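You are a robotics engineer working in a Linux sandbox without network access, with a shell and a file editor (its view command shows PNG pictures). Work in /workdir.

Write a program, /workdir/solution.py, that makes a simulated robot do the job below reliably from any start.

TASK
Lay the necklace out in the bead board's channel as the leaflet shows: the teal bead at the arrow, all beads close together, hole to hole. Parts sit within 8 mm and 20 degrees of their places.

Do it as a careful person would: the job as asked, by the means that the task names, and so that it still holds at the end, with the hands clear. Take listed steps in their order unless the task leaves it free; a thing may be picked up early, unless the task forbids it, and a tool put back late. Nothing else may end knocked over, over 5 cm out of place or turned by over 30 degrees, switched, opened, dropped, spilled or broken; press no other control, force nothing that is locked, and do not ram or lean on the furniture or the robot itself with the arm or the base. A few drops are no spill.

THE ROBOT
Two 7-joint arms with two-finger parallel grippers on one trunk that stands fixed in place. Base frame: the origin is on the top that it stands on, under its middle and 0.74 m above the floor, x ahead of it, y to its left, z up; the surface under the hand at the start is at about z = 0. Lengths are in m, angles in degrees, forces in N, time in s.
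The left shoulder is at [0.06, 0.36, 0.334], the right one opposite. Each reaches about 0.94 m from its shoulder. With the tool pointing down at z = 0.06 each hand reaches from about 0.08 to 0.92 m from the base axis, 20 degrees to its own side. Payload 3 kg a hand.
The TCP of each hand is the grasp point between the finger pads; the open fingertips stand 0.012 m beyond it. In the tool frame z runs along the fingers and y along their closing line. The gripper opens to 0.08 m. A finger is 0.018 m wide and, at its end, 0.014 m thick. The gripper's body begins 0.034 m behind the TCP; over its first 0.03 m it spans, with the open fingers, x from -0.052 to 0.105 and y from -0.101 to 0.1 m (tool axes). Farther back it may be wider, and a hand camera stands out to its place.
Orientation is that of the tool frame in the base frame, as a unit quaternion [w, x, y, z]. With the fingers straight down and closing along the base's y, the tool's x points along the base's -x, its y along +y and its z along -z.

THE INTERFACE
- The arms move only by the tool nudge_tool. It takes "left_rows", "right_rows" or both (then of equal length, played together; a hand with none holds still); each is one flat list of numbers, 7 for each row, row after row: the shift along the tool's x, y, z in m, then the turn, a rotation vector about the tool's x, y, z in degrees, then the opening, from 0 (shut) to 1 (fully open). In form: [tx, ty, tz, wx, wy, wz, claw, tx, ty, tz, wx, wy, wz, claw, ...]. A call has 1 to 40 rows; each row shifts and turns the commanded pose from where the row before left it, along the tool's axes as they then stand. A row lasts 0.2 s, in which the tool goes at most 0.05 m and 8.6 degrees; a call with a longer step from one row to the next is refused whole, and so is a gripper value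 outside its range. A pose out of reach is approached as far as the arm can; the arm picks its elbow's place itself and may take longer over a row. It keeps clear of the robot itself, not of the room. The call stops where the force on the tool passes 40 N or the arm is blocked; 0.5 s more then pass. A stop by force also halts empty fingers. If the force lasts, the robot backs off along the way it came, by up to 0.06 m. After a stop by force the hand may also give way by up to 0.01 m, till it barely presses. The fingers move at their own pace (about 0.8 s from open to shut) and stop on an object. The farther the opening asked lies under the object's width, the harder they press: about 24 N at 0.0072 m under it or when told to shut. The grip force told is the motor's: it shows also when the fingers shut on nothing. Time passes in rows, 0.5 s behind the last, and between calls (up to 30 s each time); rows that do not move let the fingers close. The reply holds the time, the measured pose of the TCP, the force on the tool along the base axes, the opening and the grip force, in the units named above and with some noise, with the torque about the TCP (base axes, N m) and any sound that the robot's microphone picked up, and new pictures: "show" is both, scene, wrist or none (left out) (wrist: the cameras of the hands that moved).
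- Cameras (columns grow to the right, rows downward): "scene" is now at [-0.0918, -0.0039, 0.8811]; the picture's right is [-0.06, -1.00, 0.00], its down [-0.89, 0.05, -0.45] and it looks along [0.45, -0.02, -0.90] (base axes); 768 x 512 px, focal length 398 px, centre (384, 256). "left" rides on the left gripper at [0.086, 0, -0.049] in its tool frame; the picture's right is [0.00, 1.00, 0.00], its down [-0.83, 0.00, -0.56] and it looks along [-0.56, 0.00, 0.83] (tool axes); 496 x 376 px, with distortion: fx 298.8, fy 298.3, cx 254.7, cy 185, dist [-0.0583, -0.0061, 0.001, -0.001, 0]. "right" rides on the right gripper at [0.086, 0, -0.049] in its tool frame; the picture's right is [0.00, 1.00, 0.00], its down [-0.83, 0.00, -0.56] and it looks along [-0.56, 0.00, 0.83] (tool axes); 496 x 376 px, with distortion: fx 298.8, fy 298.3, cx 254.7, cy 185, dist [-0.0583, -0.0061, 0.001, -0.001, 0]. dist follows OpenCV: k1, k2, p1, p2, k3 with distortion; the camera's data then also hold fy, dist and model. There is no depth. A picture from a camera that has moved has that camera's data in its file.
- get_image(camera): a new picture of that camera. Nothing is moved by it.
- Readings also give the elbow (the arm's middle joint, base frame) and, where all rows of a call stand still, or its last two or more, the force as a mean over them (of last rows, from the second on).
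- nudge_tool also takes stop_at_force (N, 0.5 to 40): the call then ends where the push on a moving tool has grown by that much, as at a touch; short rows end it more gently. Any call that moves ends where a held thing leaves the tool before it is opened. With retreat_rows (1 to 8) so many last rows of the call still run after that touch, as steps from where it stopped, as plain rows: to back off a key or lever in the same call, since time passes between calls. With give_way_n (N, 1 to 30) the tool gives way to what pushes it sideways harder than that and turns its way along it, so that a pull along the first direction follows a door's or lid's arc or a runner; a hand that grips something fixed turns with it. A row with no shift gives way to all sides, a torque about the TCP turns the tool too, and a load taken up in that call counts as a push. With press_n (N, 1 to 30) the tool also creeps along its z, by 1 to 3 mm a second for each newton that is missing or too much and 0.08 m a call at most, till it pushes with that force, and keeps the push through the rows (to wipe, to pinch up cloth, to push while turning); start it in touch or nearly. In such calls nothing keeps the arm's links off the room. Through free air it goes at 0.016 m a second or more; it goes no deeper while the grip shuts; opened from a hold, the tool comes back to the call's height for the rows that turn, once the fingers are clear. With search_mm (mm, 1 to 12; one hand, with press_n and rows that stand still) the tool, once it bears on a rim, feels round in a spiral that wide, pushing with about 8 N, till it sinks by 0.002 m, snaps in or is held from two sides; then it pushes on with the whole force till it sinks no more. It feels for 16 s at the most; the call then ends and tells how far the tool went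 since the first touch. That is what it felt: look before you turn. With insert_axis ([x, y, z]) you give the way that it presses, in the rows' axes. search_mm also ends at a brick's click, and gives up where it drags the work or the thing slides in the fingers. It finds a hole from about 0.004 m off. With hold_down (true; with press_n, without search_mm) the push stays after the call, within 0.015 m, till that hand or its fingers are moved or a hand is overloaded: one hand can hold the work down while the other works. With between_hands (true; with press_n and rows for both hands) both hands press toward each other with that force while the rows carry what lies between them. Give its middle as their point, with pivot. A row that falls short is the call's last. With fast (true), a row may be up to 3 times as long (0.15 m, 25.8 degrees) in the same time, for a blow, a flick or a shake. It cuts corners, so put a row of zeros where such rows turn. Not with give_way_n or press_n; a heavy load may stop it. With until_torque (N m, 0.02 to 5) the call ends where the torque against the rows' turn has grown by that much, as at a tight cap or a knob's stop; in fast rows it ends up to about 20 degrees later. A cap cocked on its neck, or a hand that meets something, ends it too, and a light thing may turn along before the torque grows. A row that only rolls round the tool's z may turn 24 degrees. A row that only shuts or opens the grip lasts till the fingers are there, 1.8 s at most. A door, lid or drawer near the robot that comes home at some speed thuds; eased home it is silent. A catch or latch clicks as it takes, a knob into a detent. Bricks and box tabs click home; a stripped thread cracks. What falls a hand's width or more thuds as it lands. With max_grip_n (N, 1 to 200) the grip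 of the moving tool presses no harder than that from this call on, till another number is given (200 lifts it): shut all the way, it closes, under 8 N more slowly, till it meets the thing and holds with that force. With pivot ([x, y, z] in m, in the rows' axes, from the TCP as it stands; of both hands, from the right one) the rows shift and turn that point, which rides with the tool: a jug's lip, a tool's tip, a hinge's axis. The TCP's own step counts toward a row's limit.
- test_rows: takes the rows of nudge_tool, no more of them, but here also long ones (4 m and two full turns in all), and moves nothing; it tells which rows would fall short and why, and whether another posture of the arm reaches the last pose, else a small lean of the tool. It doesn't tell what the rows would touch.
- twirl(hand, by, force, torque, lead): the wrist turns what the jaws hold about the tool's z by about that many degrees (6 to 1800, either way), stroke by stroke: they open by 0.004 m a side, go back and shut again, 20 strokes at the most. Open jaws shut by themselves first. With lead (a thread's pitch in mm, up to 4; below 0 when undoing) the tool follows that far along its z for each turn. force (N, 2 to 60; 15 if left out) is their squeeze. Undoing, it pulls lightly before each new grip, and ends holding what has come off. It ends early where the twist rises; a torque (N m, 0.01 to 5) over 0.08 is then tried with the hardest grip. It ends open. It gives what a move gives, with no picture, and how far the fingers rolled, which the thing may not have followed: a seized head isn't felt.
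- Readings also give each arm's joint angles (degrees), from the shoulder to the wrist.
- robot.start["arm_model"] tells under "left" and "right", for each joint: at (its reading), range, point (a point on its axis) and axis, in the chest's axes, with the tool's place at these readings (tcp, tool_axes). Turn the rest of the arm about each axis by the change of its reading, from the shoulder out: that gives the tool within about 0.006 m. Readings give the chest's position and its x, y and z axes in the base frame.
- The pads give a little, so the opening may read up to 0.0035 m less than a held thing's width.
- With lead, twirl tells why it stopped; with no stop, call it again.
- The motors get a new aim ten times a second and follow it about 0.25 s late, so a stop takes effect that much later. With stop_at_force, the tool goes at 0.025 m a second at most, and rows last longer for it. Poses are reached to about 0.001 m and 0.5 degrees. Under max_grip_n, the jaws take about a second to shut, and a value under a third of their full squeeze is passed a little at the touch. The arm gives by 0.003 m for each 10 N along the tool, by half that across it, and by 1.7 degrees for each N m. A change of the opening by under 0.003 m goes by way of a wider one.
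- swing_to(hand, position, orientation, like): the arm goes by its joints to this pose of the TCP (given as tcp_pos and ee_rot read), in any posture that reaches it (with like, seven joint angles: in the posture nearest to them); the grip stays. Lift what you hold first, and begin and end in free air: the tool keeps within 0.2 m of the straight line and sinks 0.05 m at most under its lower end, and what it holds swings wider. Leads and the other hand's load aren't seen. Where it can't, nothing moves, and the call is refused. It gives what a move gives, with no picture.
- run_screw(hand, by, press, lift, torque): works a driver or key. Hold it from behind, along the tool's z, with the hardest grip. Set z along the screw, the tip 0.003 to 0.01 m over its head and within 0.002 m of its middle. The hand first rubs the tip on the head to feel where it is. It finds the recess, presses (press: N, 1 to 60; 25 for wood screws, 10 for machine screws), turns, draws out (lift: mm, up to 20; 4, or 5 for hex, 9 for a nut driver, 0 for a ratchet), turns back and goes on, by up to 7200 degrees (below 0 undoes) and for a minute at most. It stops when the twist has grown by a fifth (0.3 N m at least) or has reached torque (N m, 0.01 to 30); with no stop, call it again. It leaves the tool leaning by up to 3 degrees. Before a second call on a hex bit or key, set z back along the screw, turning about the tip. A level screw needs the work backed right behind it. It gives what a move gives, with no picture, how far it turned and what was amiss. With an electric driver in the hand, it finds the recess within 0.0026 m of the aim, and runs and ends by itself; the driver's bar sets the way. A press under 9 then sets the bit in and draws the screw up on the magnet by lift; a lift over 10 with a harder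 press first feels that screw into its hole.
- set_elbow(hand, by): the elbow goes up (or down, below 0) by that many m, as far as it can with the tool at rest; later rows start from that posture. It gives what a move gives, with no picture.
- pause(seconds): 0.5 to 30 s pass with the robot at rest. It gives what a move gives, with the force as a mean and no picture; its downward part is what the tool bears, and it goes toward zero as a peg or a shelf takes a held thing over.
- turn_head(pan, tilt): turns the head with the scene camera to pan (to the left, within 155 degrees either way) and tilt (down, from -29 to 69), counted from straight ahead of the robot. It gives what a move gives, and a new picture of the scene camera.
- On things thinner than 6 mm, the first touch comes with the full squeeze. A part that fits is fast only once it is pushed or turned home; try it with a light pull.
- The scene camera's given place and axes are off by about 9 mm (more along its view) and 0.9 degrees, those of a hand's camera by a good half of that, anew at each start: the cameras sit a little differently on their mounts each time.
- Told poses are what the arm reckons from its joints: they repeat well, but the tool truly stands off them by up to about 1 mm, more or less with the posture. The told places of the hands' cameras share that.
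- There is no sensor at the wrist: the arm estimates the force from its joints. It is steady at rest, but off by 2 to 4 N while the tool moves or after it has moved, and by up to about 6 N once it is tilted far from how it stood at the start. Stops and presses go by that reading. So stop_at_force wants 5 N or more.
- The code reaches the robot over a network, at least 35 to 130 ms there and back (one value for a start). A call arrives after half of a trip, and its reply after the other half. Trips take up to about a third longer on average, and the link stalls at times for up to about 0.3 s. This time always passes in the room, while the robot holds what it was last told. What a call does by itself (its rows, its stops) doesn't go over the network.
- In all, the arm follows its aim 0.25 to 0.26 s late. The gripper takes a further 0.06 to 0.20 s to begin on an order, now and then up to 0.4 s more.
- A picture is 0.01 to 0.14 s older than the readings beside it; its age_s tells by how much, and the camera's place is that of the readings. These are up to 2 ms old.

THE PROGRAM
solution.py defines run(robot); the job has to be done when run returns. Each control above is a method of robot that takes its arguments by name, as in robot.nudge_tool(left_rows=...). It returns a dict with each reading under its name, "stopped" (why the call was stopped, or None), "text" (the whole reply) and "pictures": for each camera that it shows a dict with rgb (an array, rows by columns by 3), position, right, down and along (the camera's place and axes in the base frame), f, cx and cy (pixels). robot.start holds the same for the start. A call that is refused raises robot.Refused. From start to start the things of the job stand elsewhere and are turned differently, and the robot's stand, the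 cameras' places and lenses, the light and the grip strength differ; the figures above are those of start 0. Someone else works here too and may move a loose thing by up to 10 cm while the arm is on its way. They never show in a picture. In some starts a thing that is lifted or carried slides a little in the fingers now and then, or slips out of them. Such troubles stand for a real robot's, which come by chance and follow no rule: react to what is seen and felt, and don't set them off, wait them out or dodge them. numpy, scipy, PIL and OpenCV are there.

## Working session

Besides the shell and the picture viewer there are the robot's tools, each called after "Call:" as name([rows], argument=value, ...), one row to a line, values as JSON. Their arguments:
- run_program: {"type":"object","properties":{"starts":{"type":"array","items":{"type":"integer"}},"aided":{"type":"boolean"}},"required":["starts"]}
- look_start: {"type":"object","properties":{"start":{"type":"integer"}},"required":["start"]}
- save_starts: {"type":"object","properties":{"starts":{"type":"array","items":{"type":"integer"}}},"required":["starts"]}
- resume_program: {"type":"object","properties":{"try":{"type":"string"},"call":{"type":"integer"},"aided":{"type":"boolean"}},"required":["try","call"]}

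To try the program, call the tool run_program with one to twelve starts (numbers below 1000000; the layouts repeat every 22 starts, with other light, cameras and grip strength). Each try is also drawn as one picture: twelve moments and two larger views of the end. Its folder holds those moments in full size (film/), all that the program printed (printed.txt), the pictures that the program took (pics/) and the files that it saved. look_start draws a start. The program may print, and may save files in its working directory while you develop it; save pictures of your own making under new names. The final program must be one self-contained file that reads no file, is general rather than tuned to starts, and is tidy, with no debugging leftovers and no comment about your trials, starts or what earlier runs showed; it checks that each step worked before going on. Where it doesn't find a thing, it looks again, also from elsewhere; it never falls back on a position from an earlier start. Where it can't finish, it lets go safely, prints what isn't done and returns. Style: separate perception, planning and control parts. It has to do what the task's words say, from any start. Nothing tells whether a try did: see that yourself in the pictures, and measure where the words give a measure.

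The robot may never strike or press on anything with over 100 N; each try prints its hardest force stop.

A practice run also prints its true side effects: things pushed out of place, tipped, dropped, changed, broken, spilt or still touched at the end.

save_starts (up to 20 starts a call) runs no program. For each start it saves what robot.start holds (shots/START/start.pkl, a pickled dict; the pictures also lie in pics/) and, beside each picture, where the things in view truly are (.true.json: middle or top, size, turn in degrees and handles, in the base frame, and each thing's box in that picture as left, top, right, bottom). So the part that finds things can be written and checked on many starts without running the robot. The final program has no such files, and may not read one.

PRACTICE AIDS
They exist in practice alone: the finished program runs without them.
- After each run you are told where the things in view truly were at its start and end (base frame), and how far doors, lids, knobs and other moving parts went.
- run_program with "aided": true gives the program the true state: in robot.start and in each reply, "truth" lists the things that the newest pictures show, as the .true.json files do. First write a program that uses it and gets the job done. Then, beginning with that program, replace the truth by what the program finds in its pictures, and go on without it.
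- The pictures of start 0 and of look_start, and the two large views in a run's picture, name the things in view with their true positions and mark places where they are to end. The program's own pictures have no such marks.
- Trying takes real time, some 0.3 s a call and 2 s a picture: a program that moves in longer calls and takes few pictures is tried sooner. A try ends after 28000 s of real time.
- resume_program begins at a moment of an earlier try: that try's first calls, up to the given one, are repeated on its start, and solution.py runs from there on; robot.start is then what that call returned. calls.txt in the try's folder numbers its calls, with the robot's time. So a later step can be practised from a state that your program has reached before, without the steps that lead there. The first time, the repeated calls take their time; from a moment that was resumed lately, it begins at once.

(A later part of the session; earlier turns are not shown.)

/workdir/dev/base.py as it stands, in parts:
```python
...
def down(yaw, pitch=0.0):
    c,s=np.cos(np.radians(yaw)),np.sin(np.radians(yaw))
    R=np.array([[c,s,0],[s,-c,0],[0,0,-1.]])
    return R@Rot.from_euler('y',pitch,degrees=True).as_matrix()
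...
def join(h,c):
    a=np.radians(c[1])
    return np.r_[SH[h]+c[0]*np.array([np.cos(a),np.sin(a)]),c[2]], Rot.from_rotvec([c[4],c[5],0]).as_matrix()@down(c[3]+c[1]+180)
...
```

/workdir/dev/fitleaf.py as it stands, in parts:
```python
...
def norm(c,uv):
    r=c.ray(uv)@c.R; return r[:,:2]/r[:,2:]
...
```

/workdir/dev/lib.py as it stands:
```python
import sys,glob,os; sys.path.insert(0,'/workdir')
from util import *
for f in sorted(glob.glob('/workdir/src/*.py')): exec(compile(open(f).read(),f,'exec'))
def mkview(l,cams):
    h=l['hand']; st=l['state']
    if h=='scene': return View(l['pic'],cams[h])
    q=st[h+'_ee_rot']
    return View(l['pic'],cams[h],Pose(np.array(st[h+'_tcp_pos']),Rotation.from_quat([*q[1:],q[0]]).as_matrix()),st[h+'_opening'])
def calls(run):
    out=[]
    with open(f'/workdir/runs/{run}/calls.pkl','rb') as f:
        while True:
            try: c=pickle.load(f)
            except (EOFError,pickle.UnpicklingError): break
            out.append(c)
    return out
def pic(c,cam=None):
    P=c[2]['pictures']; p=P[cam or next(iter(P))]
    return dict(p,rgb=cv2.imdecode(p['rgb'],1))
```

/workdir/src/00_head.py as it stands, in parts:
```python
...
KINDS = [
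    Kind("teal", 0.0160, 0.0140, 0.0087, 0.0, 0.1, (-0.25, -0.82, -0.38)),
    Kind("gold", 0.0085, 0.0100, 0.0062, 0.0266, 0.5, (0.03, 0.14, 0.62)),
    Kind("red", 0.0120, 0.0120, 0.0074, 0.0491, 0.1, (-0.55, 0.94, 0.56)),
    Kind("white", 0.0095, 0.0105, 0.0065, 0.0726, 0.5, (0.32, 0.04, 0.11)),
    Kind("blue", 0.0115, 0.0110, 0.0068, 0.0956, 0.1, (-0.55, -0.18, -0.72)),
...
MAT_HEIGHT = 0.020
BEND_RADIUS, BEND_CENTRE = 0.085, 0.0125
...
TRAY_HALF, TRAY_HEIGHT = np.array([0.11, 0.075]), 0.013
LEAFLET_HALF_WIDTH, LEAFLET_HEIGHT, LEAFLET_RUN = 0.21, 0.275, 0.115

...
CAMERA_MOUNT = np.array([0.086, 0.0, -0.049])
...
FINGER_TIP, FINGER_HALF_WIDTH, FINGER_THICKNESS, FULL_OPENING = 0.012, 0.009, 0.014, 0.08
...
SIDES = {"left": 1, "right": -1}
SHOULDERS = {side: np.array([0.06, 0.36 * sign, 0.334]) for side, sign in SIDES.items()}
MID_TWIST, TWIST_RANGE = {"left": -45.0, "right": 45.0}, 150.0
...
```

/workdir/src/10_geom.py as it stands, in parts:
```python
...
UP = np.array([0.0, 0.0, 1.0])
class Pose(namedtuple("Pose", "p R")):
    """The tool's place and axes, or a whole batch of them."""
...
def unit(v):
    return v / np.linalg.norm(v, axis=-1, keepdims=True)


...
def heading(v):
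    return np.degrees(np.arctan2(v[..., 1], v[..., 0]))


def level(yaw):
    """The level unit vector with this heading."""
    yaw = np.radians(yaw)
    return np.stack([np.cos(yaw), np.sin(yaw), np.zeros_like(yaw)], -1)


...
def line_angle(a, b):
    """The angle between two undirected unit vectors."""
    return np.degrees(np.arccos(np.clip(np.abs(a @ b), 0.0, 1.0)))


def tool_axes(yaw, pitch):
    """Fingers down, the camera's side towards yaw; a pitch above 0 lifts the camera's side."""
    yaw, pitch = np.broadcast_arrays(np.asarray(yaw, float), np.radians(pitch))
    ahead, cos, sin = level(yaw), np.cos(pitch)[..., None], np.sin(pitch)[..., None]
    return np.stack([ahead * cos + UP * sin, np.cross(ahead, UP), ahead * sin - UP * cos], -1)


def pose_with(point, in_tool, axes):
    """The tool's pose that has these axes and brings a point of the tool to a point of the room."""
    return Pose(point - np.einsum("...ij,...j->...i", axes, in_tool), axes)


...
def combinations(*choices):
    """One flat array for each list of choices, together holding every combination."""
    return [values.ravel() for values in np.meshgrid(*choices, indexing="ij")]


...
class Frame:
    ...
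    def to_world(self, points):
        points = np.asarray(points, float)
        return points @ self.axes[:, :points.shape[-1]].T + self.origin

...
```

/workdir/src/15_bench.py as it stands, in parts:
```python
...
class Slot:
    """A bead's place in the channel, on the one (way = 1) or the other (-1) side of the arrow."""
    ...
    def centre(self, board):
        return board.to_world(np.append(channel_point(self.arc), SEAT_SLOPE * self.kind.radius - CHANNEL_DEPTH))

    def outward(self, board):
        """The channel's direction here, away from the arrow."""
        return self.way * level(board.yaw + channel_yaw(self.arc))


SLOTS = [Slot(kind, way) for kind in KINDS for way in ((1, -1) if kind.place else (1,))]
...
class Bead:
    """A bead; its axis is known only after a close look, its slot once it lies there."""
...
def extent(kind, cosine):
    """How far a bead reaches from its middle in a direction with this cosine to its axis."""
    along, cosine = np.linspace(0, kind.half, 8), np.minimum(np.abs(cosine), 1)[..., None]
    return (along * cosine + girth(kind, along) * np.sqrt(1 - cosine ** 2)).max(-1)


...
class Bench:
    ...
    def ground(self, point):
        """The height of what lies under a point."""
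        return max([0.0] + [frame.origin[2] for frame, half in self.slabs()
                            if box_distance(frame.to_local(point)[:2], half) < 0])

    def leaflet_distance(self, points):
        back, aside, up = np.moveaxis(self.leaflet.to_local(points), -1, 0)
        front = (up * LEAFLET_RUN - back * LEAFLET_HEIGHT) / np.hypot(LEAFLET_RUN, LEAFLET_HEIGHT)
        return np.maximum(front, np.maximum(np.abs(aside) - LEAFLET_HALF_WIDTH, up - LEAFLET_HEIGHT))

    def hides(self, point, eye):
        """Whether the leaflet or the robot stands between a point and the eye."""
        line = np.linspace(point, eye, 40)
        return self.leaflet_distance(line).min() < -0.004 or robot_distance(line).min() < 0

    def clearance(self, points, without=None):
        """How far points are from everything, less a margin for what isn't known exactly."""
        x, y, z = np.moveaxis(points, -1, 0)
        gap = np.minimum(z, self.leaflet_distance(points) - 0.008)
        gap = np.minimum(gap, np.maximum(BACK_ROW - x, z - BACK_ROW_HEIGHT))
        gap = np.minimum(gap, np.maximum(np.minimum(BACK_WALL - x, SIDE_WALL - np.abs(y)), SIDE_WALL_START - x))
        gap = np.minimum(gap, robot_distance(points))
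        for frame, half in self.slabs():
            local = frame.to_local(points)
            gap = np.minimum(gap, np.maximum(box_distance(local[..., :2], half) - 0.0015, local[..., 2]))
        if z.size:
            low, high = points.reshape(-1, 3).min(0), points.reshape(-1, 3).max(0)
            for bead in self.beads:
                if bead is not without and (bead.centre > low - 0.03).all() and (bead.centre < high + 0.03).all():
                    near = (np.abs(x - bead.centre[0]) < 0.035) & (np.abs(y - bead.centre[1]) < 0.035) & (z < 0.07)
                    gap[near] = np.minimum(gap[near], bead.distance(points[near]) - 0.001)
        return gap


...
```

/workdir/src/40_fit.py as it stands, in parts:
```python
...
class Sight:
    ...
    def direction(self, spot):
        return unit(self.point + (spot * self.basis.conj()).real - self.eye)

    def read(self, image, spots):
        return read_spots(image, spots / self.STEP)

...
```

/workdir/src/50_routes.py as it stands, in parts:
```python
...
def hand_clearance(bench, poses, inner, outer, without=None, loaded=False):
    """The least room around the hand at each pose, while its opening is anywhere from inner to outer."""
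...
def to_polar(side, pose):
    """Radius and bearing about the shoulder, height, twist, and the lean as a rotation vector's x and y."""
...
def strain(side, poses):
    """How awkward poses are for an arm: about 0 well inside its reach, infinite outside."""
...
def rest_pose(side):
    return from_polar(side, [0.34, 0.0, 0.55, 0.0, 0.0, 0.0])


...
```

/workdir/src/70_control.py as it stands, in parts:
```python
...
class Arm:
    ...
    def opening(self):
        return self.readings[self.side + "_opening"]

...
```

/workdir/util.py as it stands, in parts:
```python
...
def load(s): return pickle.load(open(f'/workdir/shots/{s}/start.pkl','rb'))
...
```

View /workdir/v/a.png

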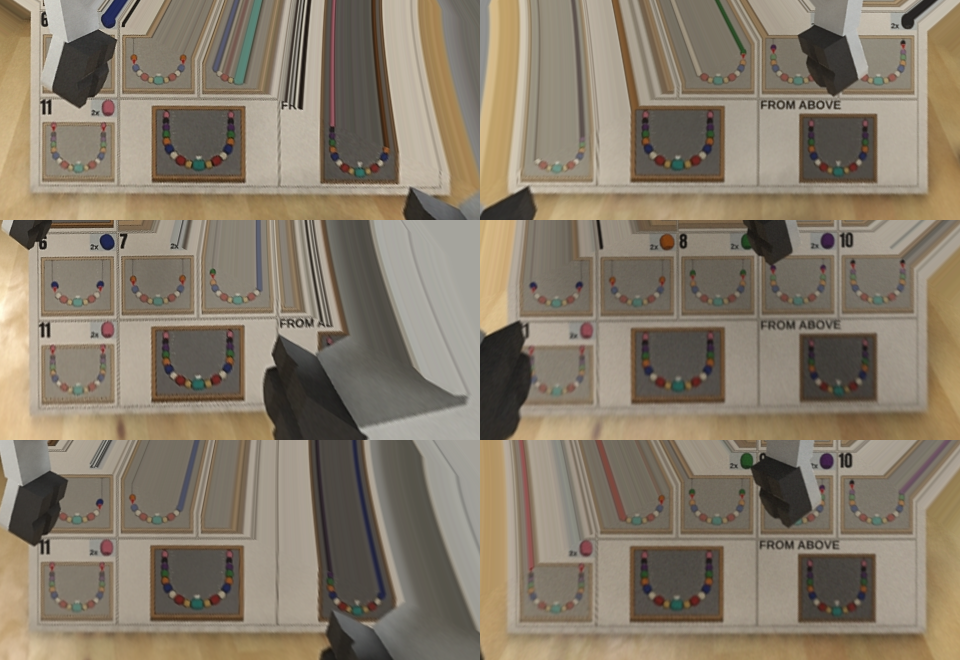

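```bash
cd /workdir; python - <<'EOF'
p='src/00_head.py'; s=open(p).read()
s=s.replace("LEAFLET_RUN = 0.21, 0.275, 0.115","LEAFLET_RUN = 0.21, 0.275, 0.158"); open(p,'w').write(s)
p='src/15_bench.py'; s=open(p).read()
s=s.replace("self.leaflet_distance(points) - 0.008","self.leaflet_distance(points) - 0.009")
s=s.replace("return self.leaflet_distance(line).min() < -0.004 or","return self.leaflet_distance(line).min() < 0 or")
open(p,'w').write(s)
EOF
cat > src/55_moves.py <<'EOF'


# =============================================================================
# Planning: where to look from, how to take a bead and how to set it down
# =============================================================================

PITCHES = np.r_[-35:56:5, 57.0]
LOOK_OPENING, RELEASE_GAP, RELEASE_HEIGHT = 0.04, 0.0025, 0.0004


class Grip(namedtuple("Grip", "hold axis width")):
    """A held bead's middle and axis in the tool frame, and its width between the pads; or a batch of these."""

    def pick(self, index):
        return Grip(self.hold[index], self.axis[index], self.width[index])

    def repeat(self, count):
        return Grip(np.tile(self.hold, (count, 1)), np.tile(self.axis, (count, 1)), np.full(count, self.width))


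# opening: that of the fingers on the way down; slot: None for a stop on the mat.
Move = namedtuple("Move", "side grasp opening grip release slot")


def cheapest_first(cost, has_room, group):
    """Indices that have room, by rising cost and only the best of each group."""
    order = np.argsort(cost)[:np.isfinite(cost).sum()]
    taken = []
    for first in range(0, len(order), 200):
        part = order[first:first + 200]
        part = part[~np.isin(group[part], taken)]
        for index in part[has_room(part)]:
            if group[index] not in taken:
                taken.append(group[index])
                yield index


def upright_strain(side, point):
    """How awkward it is for an arm to work at a point with the fingers straight down."""
    yaw = heading(point - SHOULDERS[side]) + 180 + MID_TWIST[side]
    return np.minimum(strain(side, Pose(point, tool_axes(yaw, 0.0))), 4.0)


def viewpoints(bench, side, bead, now, earlier):
    """Poses for a close look at a bead, best first: into its hole, and unlike the earlier views."""
    yaw, pitch, back = combinations(np.arange(0, 360, 15), (-20, -10, 0, 15, 30, 45), (0.048, 0.07, 0.11))
    poses = pose_with(bead.centre, np.column_stack([0.053 - 0.68 * back, 0 * back, back]), tool_axes(yaw, pitch))
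    lines = unit(poses.p + poses.R @ CAMERA_MOUNT - bead.centre)
    room = bench.clearance(bead.centre + lines[:, None] * np.linspace(0.015, 0.11, 20)[:, None], bead).min(1)
    cost = (strain(side, poses) + (back - 0.048) / 0.025 + ((pitch + 5) / 30) ** 2
            + 3 * np.maximum(1 - room / bead.kind.radius, 0)
            + np.abs(to_polar(side, poses)[:, 3] - to_polar(side, now)[3]) / 200)
    if bead.axis is not None:
        cost += 2 * (1 - np.abs(lines @ bead.axis))
    for view in earlier:
        cost += 6 * np.maximum(1 - line_angle(lines, unit(view.place - bead.centre)) / 50, 0)

    def has_room(part):
        return hand_clearance(bench, poses.pick(part), LOOK_OPENING, LOOK_OPENING) > 0.003

    return map(poses.pick, cheapest_first(cost, has_room, yaw))


class Grasps:
    """Every way in which an arm can take a bead, and what speaks against each."""

    def __init__(self, bench, side, bead):
        self.bench, self.side, self.bead = bench, side, bead
        yaws, pitches = combinations(heading(bead.axis) + np.arange(0, 360, 10), PITCHES)
        stances = np.flatnonzero(np.isfinite(strain(side, Pose(bead.centre, tool_axes(yaws, pitches)))))
        self.stance, aside, depth, gap = combinations(
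            stances, np.linspace(-0.005, 0.005, 5), (0.003, 0.0045, 0.006, 0.008), (0.006, 0.003))
        axes = tool_axes(yaws[self.stance], pitches[self.stance])
        hold, axis = np.column_stack([aside, 0 * aside, FINGER_TIP - depth]), bead.axis @ axes
        self.grips = Grip(hold, axis, 2 * extent(bead.kind, axis[:, 1]))
        self.poses = pose_with(bead.centre, hold, axes)
        self.opening = self.grips.width + 2 * gap
        self.askew = np.degrees(np.arcsin(np.minimum(np.abs(axis[:, 1]), 1)))
        off_middle = np.abs(aside) + 0.3 * bead.kind.half * np.sin(np.radians(2 * self.askew))
        self.cost = (strain(side, self.poses) + (pitches[self.stance] / 25) ** 2 + 0.6 * (off_middle / 0.005) ** 2
                     + ((0.008 - depth) / 0.005) ** 2 + 0.5 * (gap < 0.005))

    def has_room(self, index):
        return hand_clearance(self.bench, self.poses.pick(index), self.grips.width[index], self.opening[index], self.bead) > 0

    def move(self, index, release, slot):
        return Move(self.side, self.poses.pick(index), self.opening[index], self.grips.pick(index), release, slot)


def release_room(bench, bead, grips, poses):
    return hand_clearance(bench, poses, grips.width - 0.0015, grips.width + 2 * RELEASE_GAP, bead)


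def level_pitch(axis):
    """The tool's pitch at which a held bead's axis is level."""
    return (np.degrees(np.arctan2(axis[..., 2], axis[..., 0])) + 90) % 180 - 90


def seat_poses(centre, direction, grips, pitch):
    """The poses that bring held beads to a centre, the camera's end of their axes towards a direction."""
    axis = np.einsum("...ij,...j->...i", tool_axes(0.0, pitch), grips.axis)
    yaw = heading(direction) - heading(axis * np.where(axis[..., :1] < 0, -1, 1))
    return pose_with(centre + UP * RELEASE_HEIGHT, grips.hold, tool_axes(yaw, pitch))


def direct_moves(bench, side, bead, slot):
    """Costs and moves, best first, that take the bead straight to its slot."""
    grasps = Grasps(bench, side, bead)
    index, facing = combinations(np.flatnonzero(grasps.askew < 46), [1, -1])
    grips = grasps.grips.pick(index)
    pitch = np.clip(level_pitch(grips.axis), PITCHES[0], PITCHES[-1])
    tilt = np.abs(pitch - level_pitch(grips.axis))
    releases = seat_poses(slot.centre(bench.board), facing[:, None] * slot.outward(bench.board), grips, pitch)
    cost = (grasps.cost[index] + (grasps.askew[index] / 18) ** 2 + strain(side, releases) + (pitch / 25) ** 2
            + np.where(tilt < 8, tilt / 4, np.inf) + 0.6 * (facing < 0) * (slot.arc != 0))

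    def has_room(part):
        room = grasps.has_room(index[part])
        room[room] = release_room(bench, bead, grips.pick(part[room]), releases.pick(part[room])) > 0
        return room

    for best in cheapest_first(cost, has_room, grasps.stance[index] * 2 + (facing < 0)):
        yield cost[best], grasps.move(index[best], releases.pick(best), slot)


def mat_releases(bench, side, bead, grip, slot):
    """Costs and poses, best first, that lay a held bead on a free spot in the mat's flat middle."""
    local = np.column_stack(combinations(np.linspace(-0.04, 0.04, 5), np.linspace(-0.03, 0.07, 6)))
    spots = bench.board.to_world(local)
    ease = np.min([upright_strain(arm, spots) + upright_strain(arm, slot.centre(bench.board)) for arm in SIDES], axis=0)
    ease += np.linalg.norm(local - [0.0, 0.02], axis=1) / 0.05
    ease[np.hypot(local[:, 0], np.minimum(local[:, 1] - BEND_CENTRE, 0)) > 0.045] = np.inf
    for other in bench.beads:
        ease[np.linalg.norm((spots - other.centre)[:, :2], axis=1) < (0.01 if other is bead else 0.04)] = np.inf

    spot, yaw, pitch = combinations(np.arange(len(spots)), np.arange(0, 360, 20), PITCHES)
    axes = tool_axes(yaw, pitch)
    axis = axes @ grip.axis
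    poses = pose_with(spots[spot] + UP * (extent(bead.kind, axis[:, 2:]) + RELEASE_HEIGHT), grip.hold, axes)
    cost = strain(side, poses) + ease[spot] + (axis[:, 2] / 0.3) ** 2 + (pitch / 30) ** 2 + 0.4 * axis[:, 1] ** 2

    def has_room(part):
        return release_room(bench, bead, grip.repeat(len(part)), poses.pick(part)) > 0

    return ((cost[best], poses.pick(best)) for best in cheapest_first(cost, has_room, yaw // 60))


def stopover_moves(bench, side, bead, slot):
    """Costs and moves, best first, that take the bead any way they can and lay it on the mat."""
    grasps = Grasps(bench, side, bead)
    rise = np.abs(grasps.grips.axis @ tool_axes(0.0, PITCHES)[:, 2].T)
    cost = grasps.cost + 1.5 * np.sin(np.radians(2 * grasps.askew)) ** 2 + ((rise / 0.3) ** 2 + (PITCHES / 30) ** 2).min(1)
    for best in islice(cheapest_first(cost, grasps.has_room, grasps.stance), 20):
        for _, release in islice(mat_releases(bench, side, bead, grasps.grips.pick(best), slot), 2):
            yield cost[best], grasps.move(best, release, None)


def plan_moves(bench, bead, slot, at_work):
    """Moves that bring the bead to its slot or else onto the mat, best first."""
    fits = bead.kind is slot.kind and not in_the_way(bench, slot, bead)
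    for planner in (direct_moves, stopover_moves) if fits else (stopover_moves,):
        plans = merge(*[islice(planner(bench, side, bead, slot), 12) for side in SIDES],
                      key=lambda plan: plan[0] + 0.4 * (plan[1].side != at_work))
        yield from (move for _, move in plans)


def in_the_way(bench, slot, bead):
    """The other loose beads that lie in a slot or too near it for the fingers."""
    def blocks(other):
        offset, along = other.centre - slot.centre(bench.board), slot.outward(bench.board)
        return (abs(offset @ along) < slot.kind.half + other.kind.half + 0.001
                and np.linalg.norm(np.cross(offset, along)) < slot.kind.radius + other.kind.radius + 0.02
                and other.centre[2] > MAT_HEIGHT and bench.ground(other.centre) == MAT_HEIGHT)

    return [other for other in bench.beads if other is not bead and other.slot is None and blocks(other)]


def candidates(bench, slot):
    """The loose beads for a slot: first the one that has less far to go here than to the slot opposite."""
    here, opposite = (Slot(slot.kind, way).centre(bench.board) for way in (slot.way, -slot.way))
    return sorted((bead for bead in bench.beads if bead.kind is slot.kind and bead.slot is None),
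                  key=lambda bead: np.linalg.norm(bead.centre - here) / np.linalg.norm(bead.centre - opposite))
EOF
cd dev; cat > e_plan.py <<'EOF'
from lib import *
import time
L={l[0]%22:l for l in pickle.load(open('layouts.pkl','rb'))}; KD={k.name:k for k in KINDS}
rng=np.random.default_rng(0)
def setup(s):
    _,bench,B,T=L[s]; bench.beads=[]; true={}
    for n,c in B:
        k=KD[n]; b=Bead(k,c.copy()); bench.beads.append(b)
        t=[t for t in T if n in t['name'] and np.linalg.norm(t['centre']-c)<.012]
        if t:
            t=t[0]; on_end=t['tilt']>60 and abs(t['centre'][2]-bench.ground(c)-k.half)<.001 and abs(k.half-k.radius)>=0
            true[b]=(np.array([*c[:2],t['centre'][2]]),UP if on_end else level(t['yaw']))
        else:
            g=bench.ground(c); tray=min(bench.trays,key=lambda t:np.linalg.norm(t.origin-c))
            true[b]=(np.array([*c[:2],k.radius+(0.0095 if g else 0)]),level(tray.yaw if g else rng.uniform(0,180)))
    return bench,true
def pitch(P): return np.degrees(np.arcsin(P.R[2,0]))
def text(m): return '%s g%d r%d k%d a%.0f d%.0f'%(m.side[0],round(pitch(m.grasp)),round(pitch(m.release)),round(np.degrees(np.arcsin(abs(m.grip.axis[1])))),m.grip.hold[0]*1e3,(FINGER_TIP-m.grip.hold[2])*1e3)
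if __name__=='__main__':
  for s in map(int,sys.argv[1:]):
    bench,true=setup(s); out=[]; t0=time.time(); side='left'
    for slot in SLOTS:
        b=candidates(bench,slot)[0]; name=slot.kind.name
        vp=[next(viewpoints(bench,sd,b,rest_pose(sd),[]),None) for sd in SIDES]
        if all(v is None for v in vp): out.append(name+' NOVIEW')
        b.centre,b.axis=true[b]
        for hop in range(3):
            m=next(plan_moves(bench,b,slot,side),None)
            if m is None: out.append(name+' NONE '+str(b.centre.round(3))+str(b.axis.round(1))); break
            side=m.side
            if m.slot is None or abs(pitch(m.grasp))>12 or abs(pitch(m.release))>12 or abs(m.grip.axis[1])>.1: out.append(name+('' if m.slot else '*')+' '+text(m))
            b.centre=m.release.p+m.release.R@m.grip.hold; b.axis=unit(m.release.R@m.grip.axis*[1,1,0])
            if m.slot: break
        b.centre,b.axis,b.slot=slot.centre(bench.board),slot.outward(bench.board),slot
    print(s,'; '.join(out),round(time.time()-t0),flush=True)
EOF
export OMP_NUM_THREADS=1 OPENBLAS_NUM_THREADS=1; (python e_plan.py 0 1 2 3 4 5 6 7 8 9 10 > ../v/o1.txt 2>&1 &  python e_plan.py 11 12 13 14 15 16 17 18 19 20 21 > ../v/o2.txt 2>&1; wait); cat ../v/o1.txt ../v/o2.txt
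```

```text
Traceback (most recent call last):
  File "/workdir/dev/e_plan.py", line 28, in <module>
    m=next(plan_moves(bench,b,slot,side),None)
  File "/workdir/src/55_moves.py", line 164, in plan_moves
    yield from (move for _, move in plans)
  File "/workdir/src/55_moves.py", line 164, in <genexpr>
    yield from (move for _, move in plans)
                                    ^^^^^
  File "/workdir/src/55_moves.py", line 108, in direct_moves
    grasps = Grasps(bench, side, bead)
  File "/workdir/src/55_moves.py", line 70, in __init__
    stances = np.flatnonzero(np.isfinite(strain(side, Pose(bead.centre, tool_axes(yaws, pitches)))))
                                         ~~~~~~^^^^^^^^^^^^^^^^^^^^^^^^^^^^^^^^^^^^^^^^^^^^^^^^^^^
  File "/workdir/src/50_routes.py", line 67, in strain
    twist = np.abs(to_polar(side, poses)[..., 3] - MID_TWIST[side]) / TWIST_RANGE
                   ~~~~~~~~^^^^^^^^^^^^^
  File "/workdir/src/50_routes.py", line 50, in to_polar
    return np.stack([np.hypot(offset[..., 0], offset[..., 1]), bearing, pose.p[..., 2], twist, lean.real, lean.imag], -1)
           ~~~~~~~~^^^^^^^^^^^^^^^^^^^^^^^^^^^^^^^^^^^^^^^^^^^^^^^^^^^^^^^^^^^^^^^^^^^^^^^^^^^^^^^^^^^^^^^^^^^^^^^^^^^^^^
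ValueError: all input arrays must have the same shape
Traceback (most recent call last):
  File "/workdir/dev/e_plan.py", line 28, in <module>
    m=next(plan_moves(bench,b,slot,side),None)
  File "/workdir/src/55_moves.py", line 164, in plan_moves
    yield from (move for _, move in plans)
  File "/workdir/src/55_moves.py", line 164, in <genexpr>
    yield from (move for _, move in plans)
                                    ^^^^^
  File "/workdir/src/55_moves.py", line 108, in direct_moves
    grasps = Grasps(bench, side, bead)
  File "/workdir/src/55_moves.py", line 70, in __init__
    stances = np.flatnonzero(np.isfinite(strain(side, Pose(bead.centre, tool_axes(yaws, pitches)))))
                                         ~~~~~~^^^^^^^^^^^^^^^^^^^^^^^^^^^^^^^^^^^^^^^^^^^^^^^^^^^
  File "/workdir/src/50_routes.py", line 67, in strain
    twist = np.abs(to_polar(side, poses)[..., 3] - MID_TWIST[side]) / TWIST_RANGE
                   ~~~~~~~~^^^^^^^^^^^^^
  File "/workdir/src/50_routes.py", line 50, in to_polar
    return np.stack([np.hypot(offset[..., 0], offset[..., 1]), bearing, pose.p[..., 2], twist, lean.real, lean.imag], -1)
           ~~~~~~~~^^^^^^^^^^^^^^^^^^^^^^^^^^^^^^^^^^^^^^^^^^^^^^^^^^^^^^^^^^^^^^^^^^^^^^^^^^^^^^^^^^^^^^^^^^^^^^^^^^^^^^
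ValueError: all input arrays must have the same shape
```

```bash
cd /workdir; python - <<'EOF'
p='src/55_moves.py'; s=open(p).read()
s=s.replace("strain(side, Pose(bead.centre, tool_axes(yaws, pitches)))","strain(side, pose_with(bead.centre, 0.006 * UP, tool_axes(yaws, pitches)))")
open(p,'w').write(s)
EOF
cd dev; export OMP_NUM_THREADS=1 OPENBLAS_NUM_THREADS=1; (python e_plan.py 0 1 2 3 4 5 6 7 8 9 10 > ../v/o1.txt 2>&1 &  python e_plan.py 11 12 13 14 15 16 17 18 19 20 21 > ../v/o2.txt 2>&1; wait); cat ../v/o1.txt ../v/o2.txt | cut -c1-700
```

```text
0 gold r g15 r15 k0 a-2 d3; red l g-15 r-15 k30 a-5 d6; white l g5 r5 k10 a-2 d6; blue* r g5 r5 k0 a0 d8; orange* r g-10 r-10 k30 a0 d8; purple r g-25 r-25 k0 a2 d3; purple r g-20 r-20 k0 a0 d3; black l g0 r0 k10 a-5 d4; pink* r g0 r5 k50 a-5 d6 6
1 red l g-15 r-15 k10 a0 d6; orange l g20 r20 k30 a-5 d3; green* l g0 r5 k90 a0 d8; purple l g-5 r-5 k20 a-5 d3 3
2 gold* r g0 r0 k90 a-2 d8; red* l g-15 r-5 k60 a0 d8; white* l g5 r0 k90 a0 d8; orange* r g-10 r0 k90 a0 d8; green l g-10 r-10 k40 a-5 d4; purple l g-25 r-25 k10 a5 d4; black* l g0 r0 k60 a2 d6 9
3 white l g0 r0 k10 a0 d8; blue* l g-25 r35 k0 a0 d8; orange* r g-10 r5 k90 a0 d8; green r g5 r5 k10 a-2 d4; pink l g0 r0 k10 a-2 d4 3
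4 blue* r g15 r0 k90 a0 d8; green l g-20 r-20 k0 a0 d3; green l g-5 r-5 k10 a-2 d6; purple r g-25 r-25 k20 a5 d4; black l g0 r0 k10 a-5 d4 3
5 teal r g-5 r-5 k20 a0 d8; gold* r g30 r-20 k0 a-2 d6; red r g-10 r-10 k30 a-5 d6; white r g5 r5 k10 a0 d6; blue* r g-30 r25 k0 a2 d8; orange* r g0 r0 k90 a0 d8; green* l g0 r0 k60 a0 d8; purple r g0 r0 k10 a-2 d3 8
6 red* l g0 r0 k90 a0 d8; white* l g-20 r45 k0 a0 d6; blue* r g5 r0 k90 a0 d8; green l g-5 r-5 k10 a0 d6; purple r g-5 r-5 k20 a-5 d4; black l g0 r0 k10 a0 d4; pink r g25 r25 k10 a-5 d3 5
7 teal r g0 r0 k10 a0 d8; red l g-15 r-15 k20 a2 d4; white* l g0 r10 k90 a0 d8; blue r g50 r-35 k0 a0 d3; orange* r g-25 r35 k0 a0 d6; orange l g15 r15 k10 a-2 d4; green r g10 r10 k10 a-2 d6; purple* l g40 r10 k90 a-2 d4; pink r g0 r0 k10 a2 d4 5
8 teal l g20 r20 k0 a0 d6; gold l g15 r15 k0 a-2 d3; blue r g-5 r-5 k20 a0 d6; orange r g-5 r-5 k20 a-2 d6; orange* r g-10 r0 k70 a0 d8; orange l g15 r15 k40 a-5 d6; green* l g-25 r5 k90 a-2 d4; green l g-5 r-5 k20 a-2 d6; purple r g-5 r-5 k10 a-2 d3; black* l g0 r0 k90 a0 d8; pink* l g-5 r5 k80 a0 d6 8
9 red NONE [ 0.131 -0.272  0.012][-0.4 -0.9  0. ]; blue r g-25 r-25 k10 a0 d3; orange* r g0 r5 k80 a0 d8; orange* l g0 r0 k70 a-5 d8; green l g-5 r-5 k10 a0 d6; purple* r g-30 r20 k0 a2 d6; purple r g0 r0 k20 a-5 d6 7
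10 red r g55 r55 k30 a-5 d3; white l g-5 r-5 k10 a0 d4; blue r g-20 r-20 k10 a-2 d4; orange r g-15 r-15 k0 a0 d3; green l g-15 r-15 k10 a-2 d3; green* l g-25 r-20 k20 a-2 d3; purple* r g20 r5 k90 a-5 d3; purple r g0 r0 k10 a-2 d6; pink* r g-15 r-10 k50 a0 d4 7
11 red* l g-25 r45 k0 a0 d8; white* l g0 r5 k90 a0 d8; orange l g20 r20 k20 a-5 d6; green l g-15 r-15 k0 a0 d3; purple* l g45 r5 k80 a-2 d4 5
12 blue* r g5 r5 k90 a0 d8; orange r g15 r15 k10 a0 d4; orange* r g0 r0 k70 a-2 d8; green l g-20 r-20 k0 a2 d4; green l g-5 r-5 k10 a0 d6; purple* r g-25 r-20 k0 a0 d4; purple r g25 r25 k0 a-2 d3 5
13 teal r g-15 r-15 k20 a-2 d6; gold r g0 r0 k40 a-5 d6; red r g0 r0 k30 a2 d8; red l g-15 r-15 k20 a0 d6; blue r g0 r0 k10 a0 d8; orange l g25 r25 k10 a-2 d3; green l g20 r20 k30 a-5 d4; purple NONE [0.249 0.459 0.018][-0.1 -1.   0. ] 3
14 red NONE [ 0.173 -0.346  0.012][-0.3 -1.   0. ]; blue r g15 r15 k0 a0 d6; orange* r g-25 r35 k0 a0 d6; green l g-5 r-5 k10 a0 d6; purple* r g-5 r0 k90 a0 d8; pink l g5 r5 k20 a-2 d3 6
15 gold* r g0 r0 k60 a2 d8; red l g-20 r-20 k30 a2 d6; red r g-10 r-10 k10 a-2 d4; blue* l g-20 r0 k80 a5 d8; orange r g0 r0 k10 a-2 d6; green* l g-5 r0 k90 a0 d4; purple l g-15 r-15 k20 a5 d3; purple* r g-25 r0 k80 a0 d4 6
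16 red r g40 r40 k0 a-2 d6; purple r g-15 r-15 k10 a-2 d3; pink* r g0 r0 k90 a0 d6 4
17 red* r g-25 r50 k0 a-2 d6; orange l g15 r15 k0 a-2 d6; purple* l g50 r25 k50 a-2 d3; black* r g-25 r15 k0 a5 d6 5
18 orange l g20 r20 k30 a-5 d3; green l g-10 r-10 k10 a0 d4; purple r g-10 r-10 k10 a-2 d4; purple* l g50 r35 k30 a-2 d3; pink* l g0 r0 k90 a0 d6 4
19 red l g-15 r-15 k20 a0 d6; orange* r g-10 r0 k90 a0 d8; orange r g15 r15 k30 a-2 d6; green l g-5 r-5 k20 a-2 d6; purple l g-25 r-25 k10 a5 d3; purple* r g-25 r-20 k10 a0 d4 4
20 red* r g40 r-35 k0 a0 d6; blue r g-20 r-20 k0 a0 d6; orange* r g-25 r35 k0 a0 d6; orange* l g0 r0 k90 a-2 d8; green* r g55 r30 k50 a-5 d3; black l g-15 r-15 k0 a0 d3; pink* r g-25 r-15 k40 a0 d3 8
21 gold* r g0 r0 k80 a2 d8; red l g-30 r-30 k10 a0 d6; white* l g-20 r45 k0 a0 d6; blue r g-10 r-10 k10 a0 d6; orange r g-10 r-10 k10 a2 d6; purple r g35 r35 k0 a-2 d3; purple* r g-30 r-20 k10 a0 d4; pink l g0 r0 k30 a-5 d4 6
```

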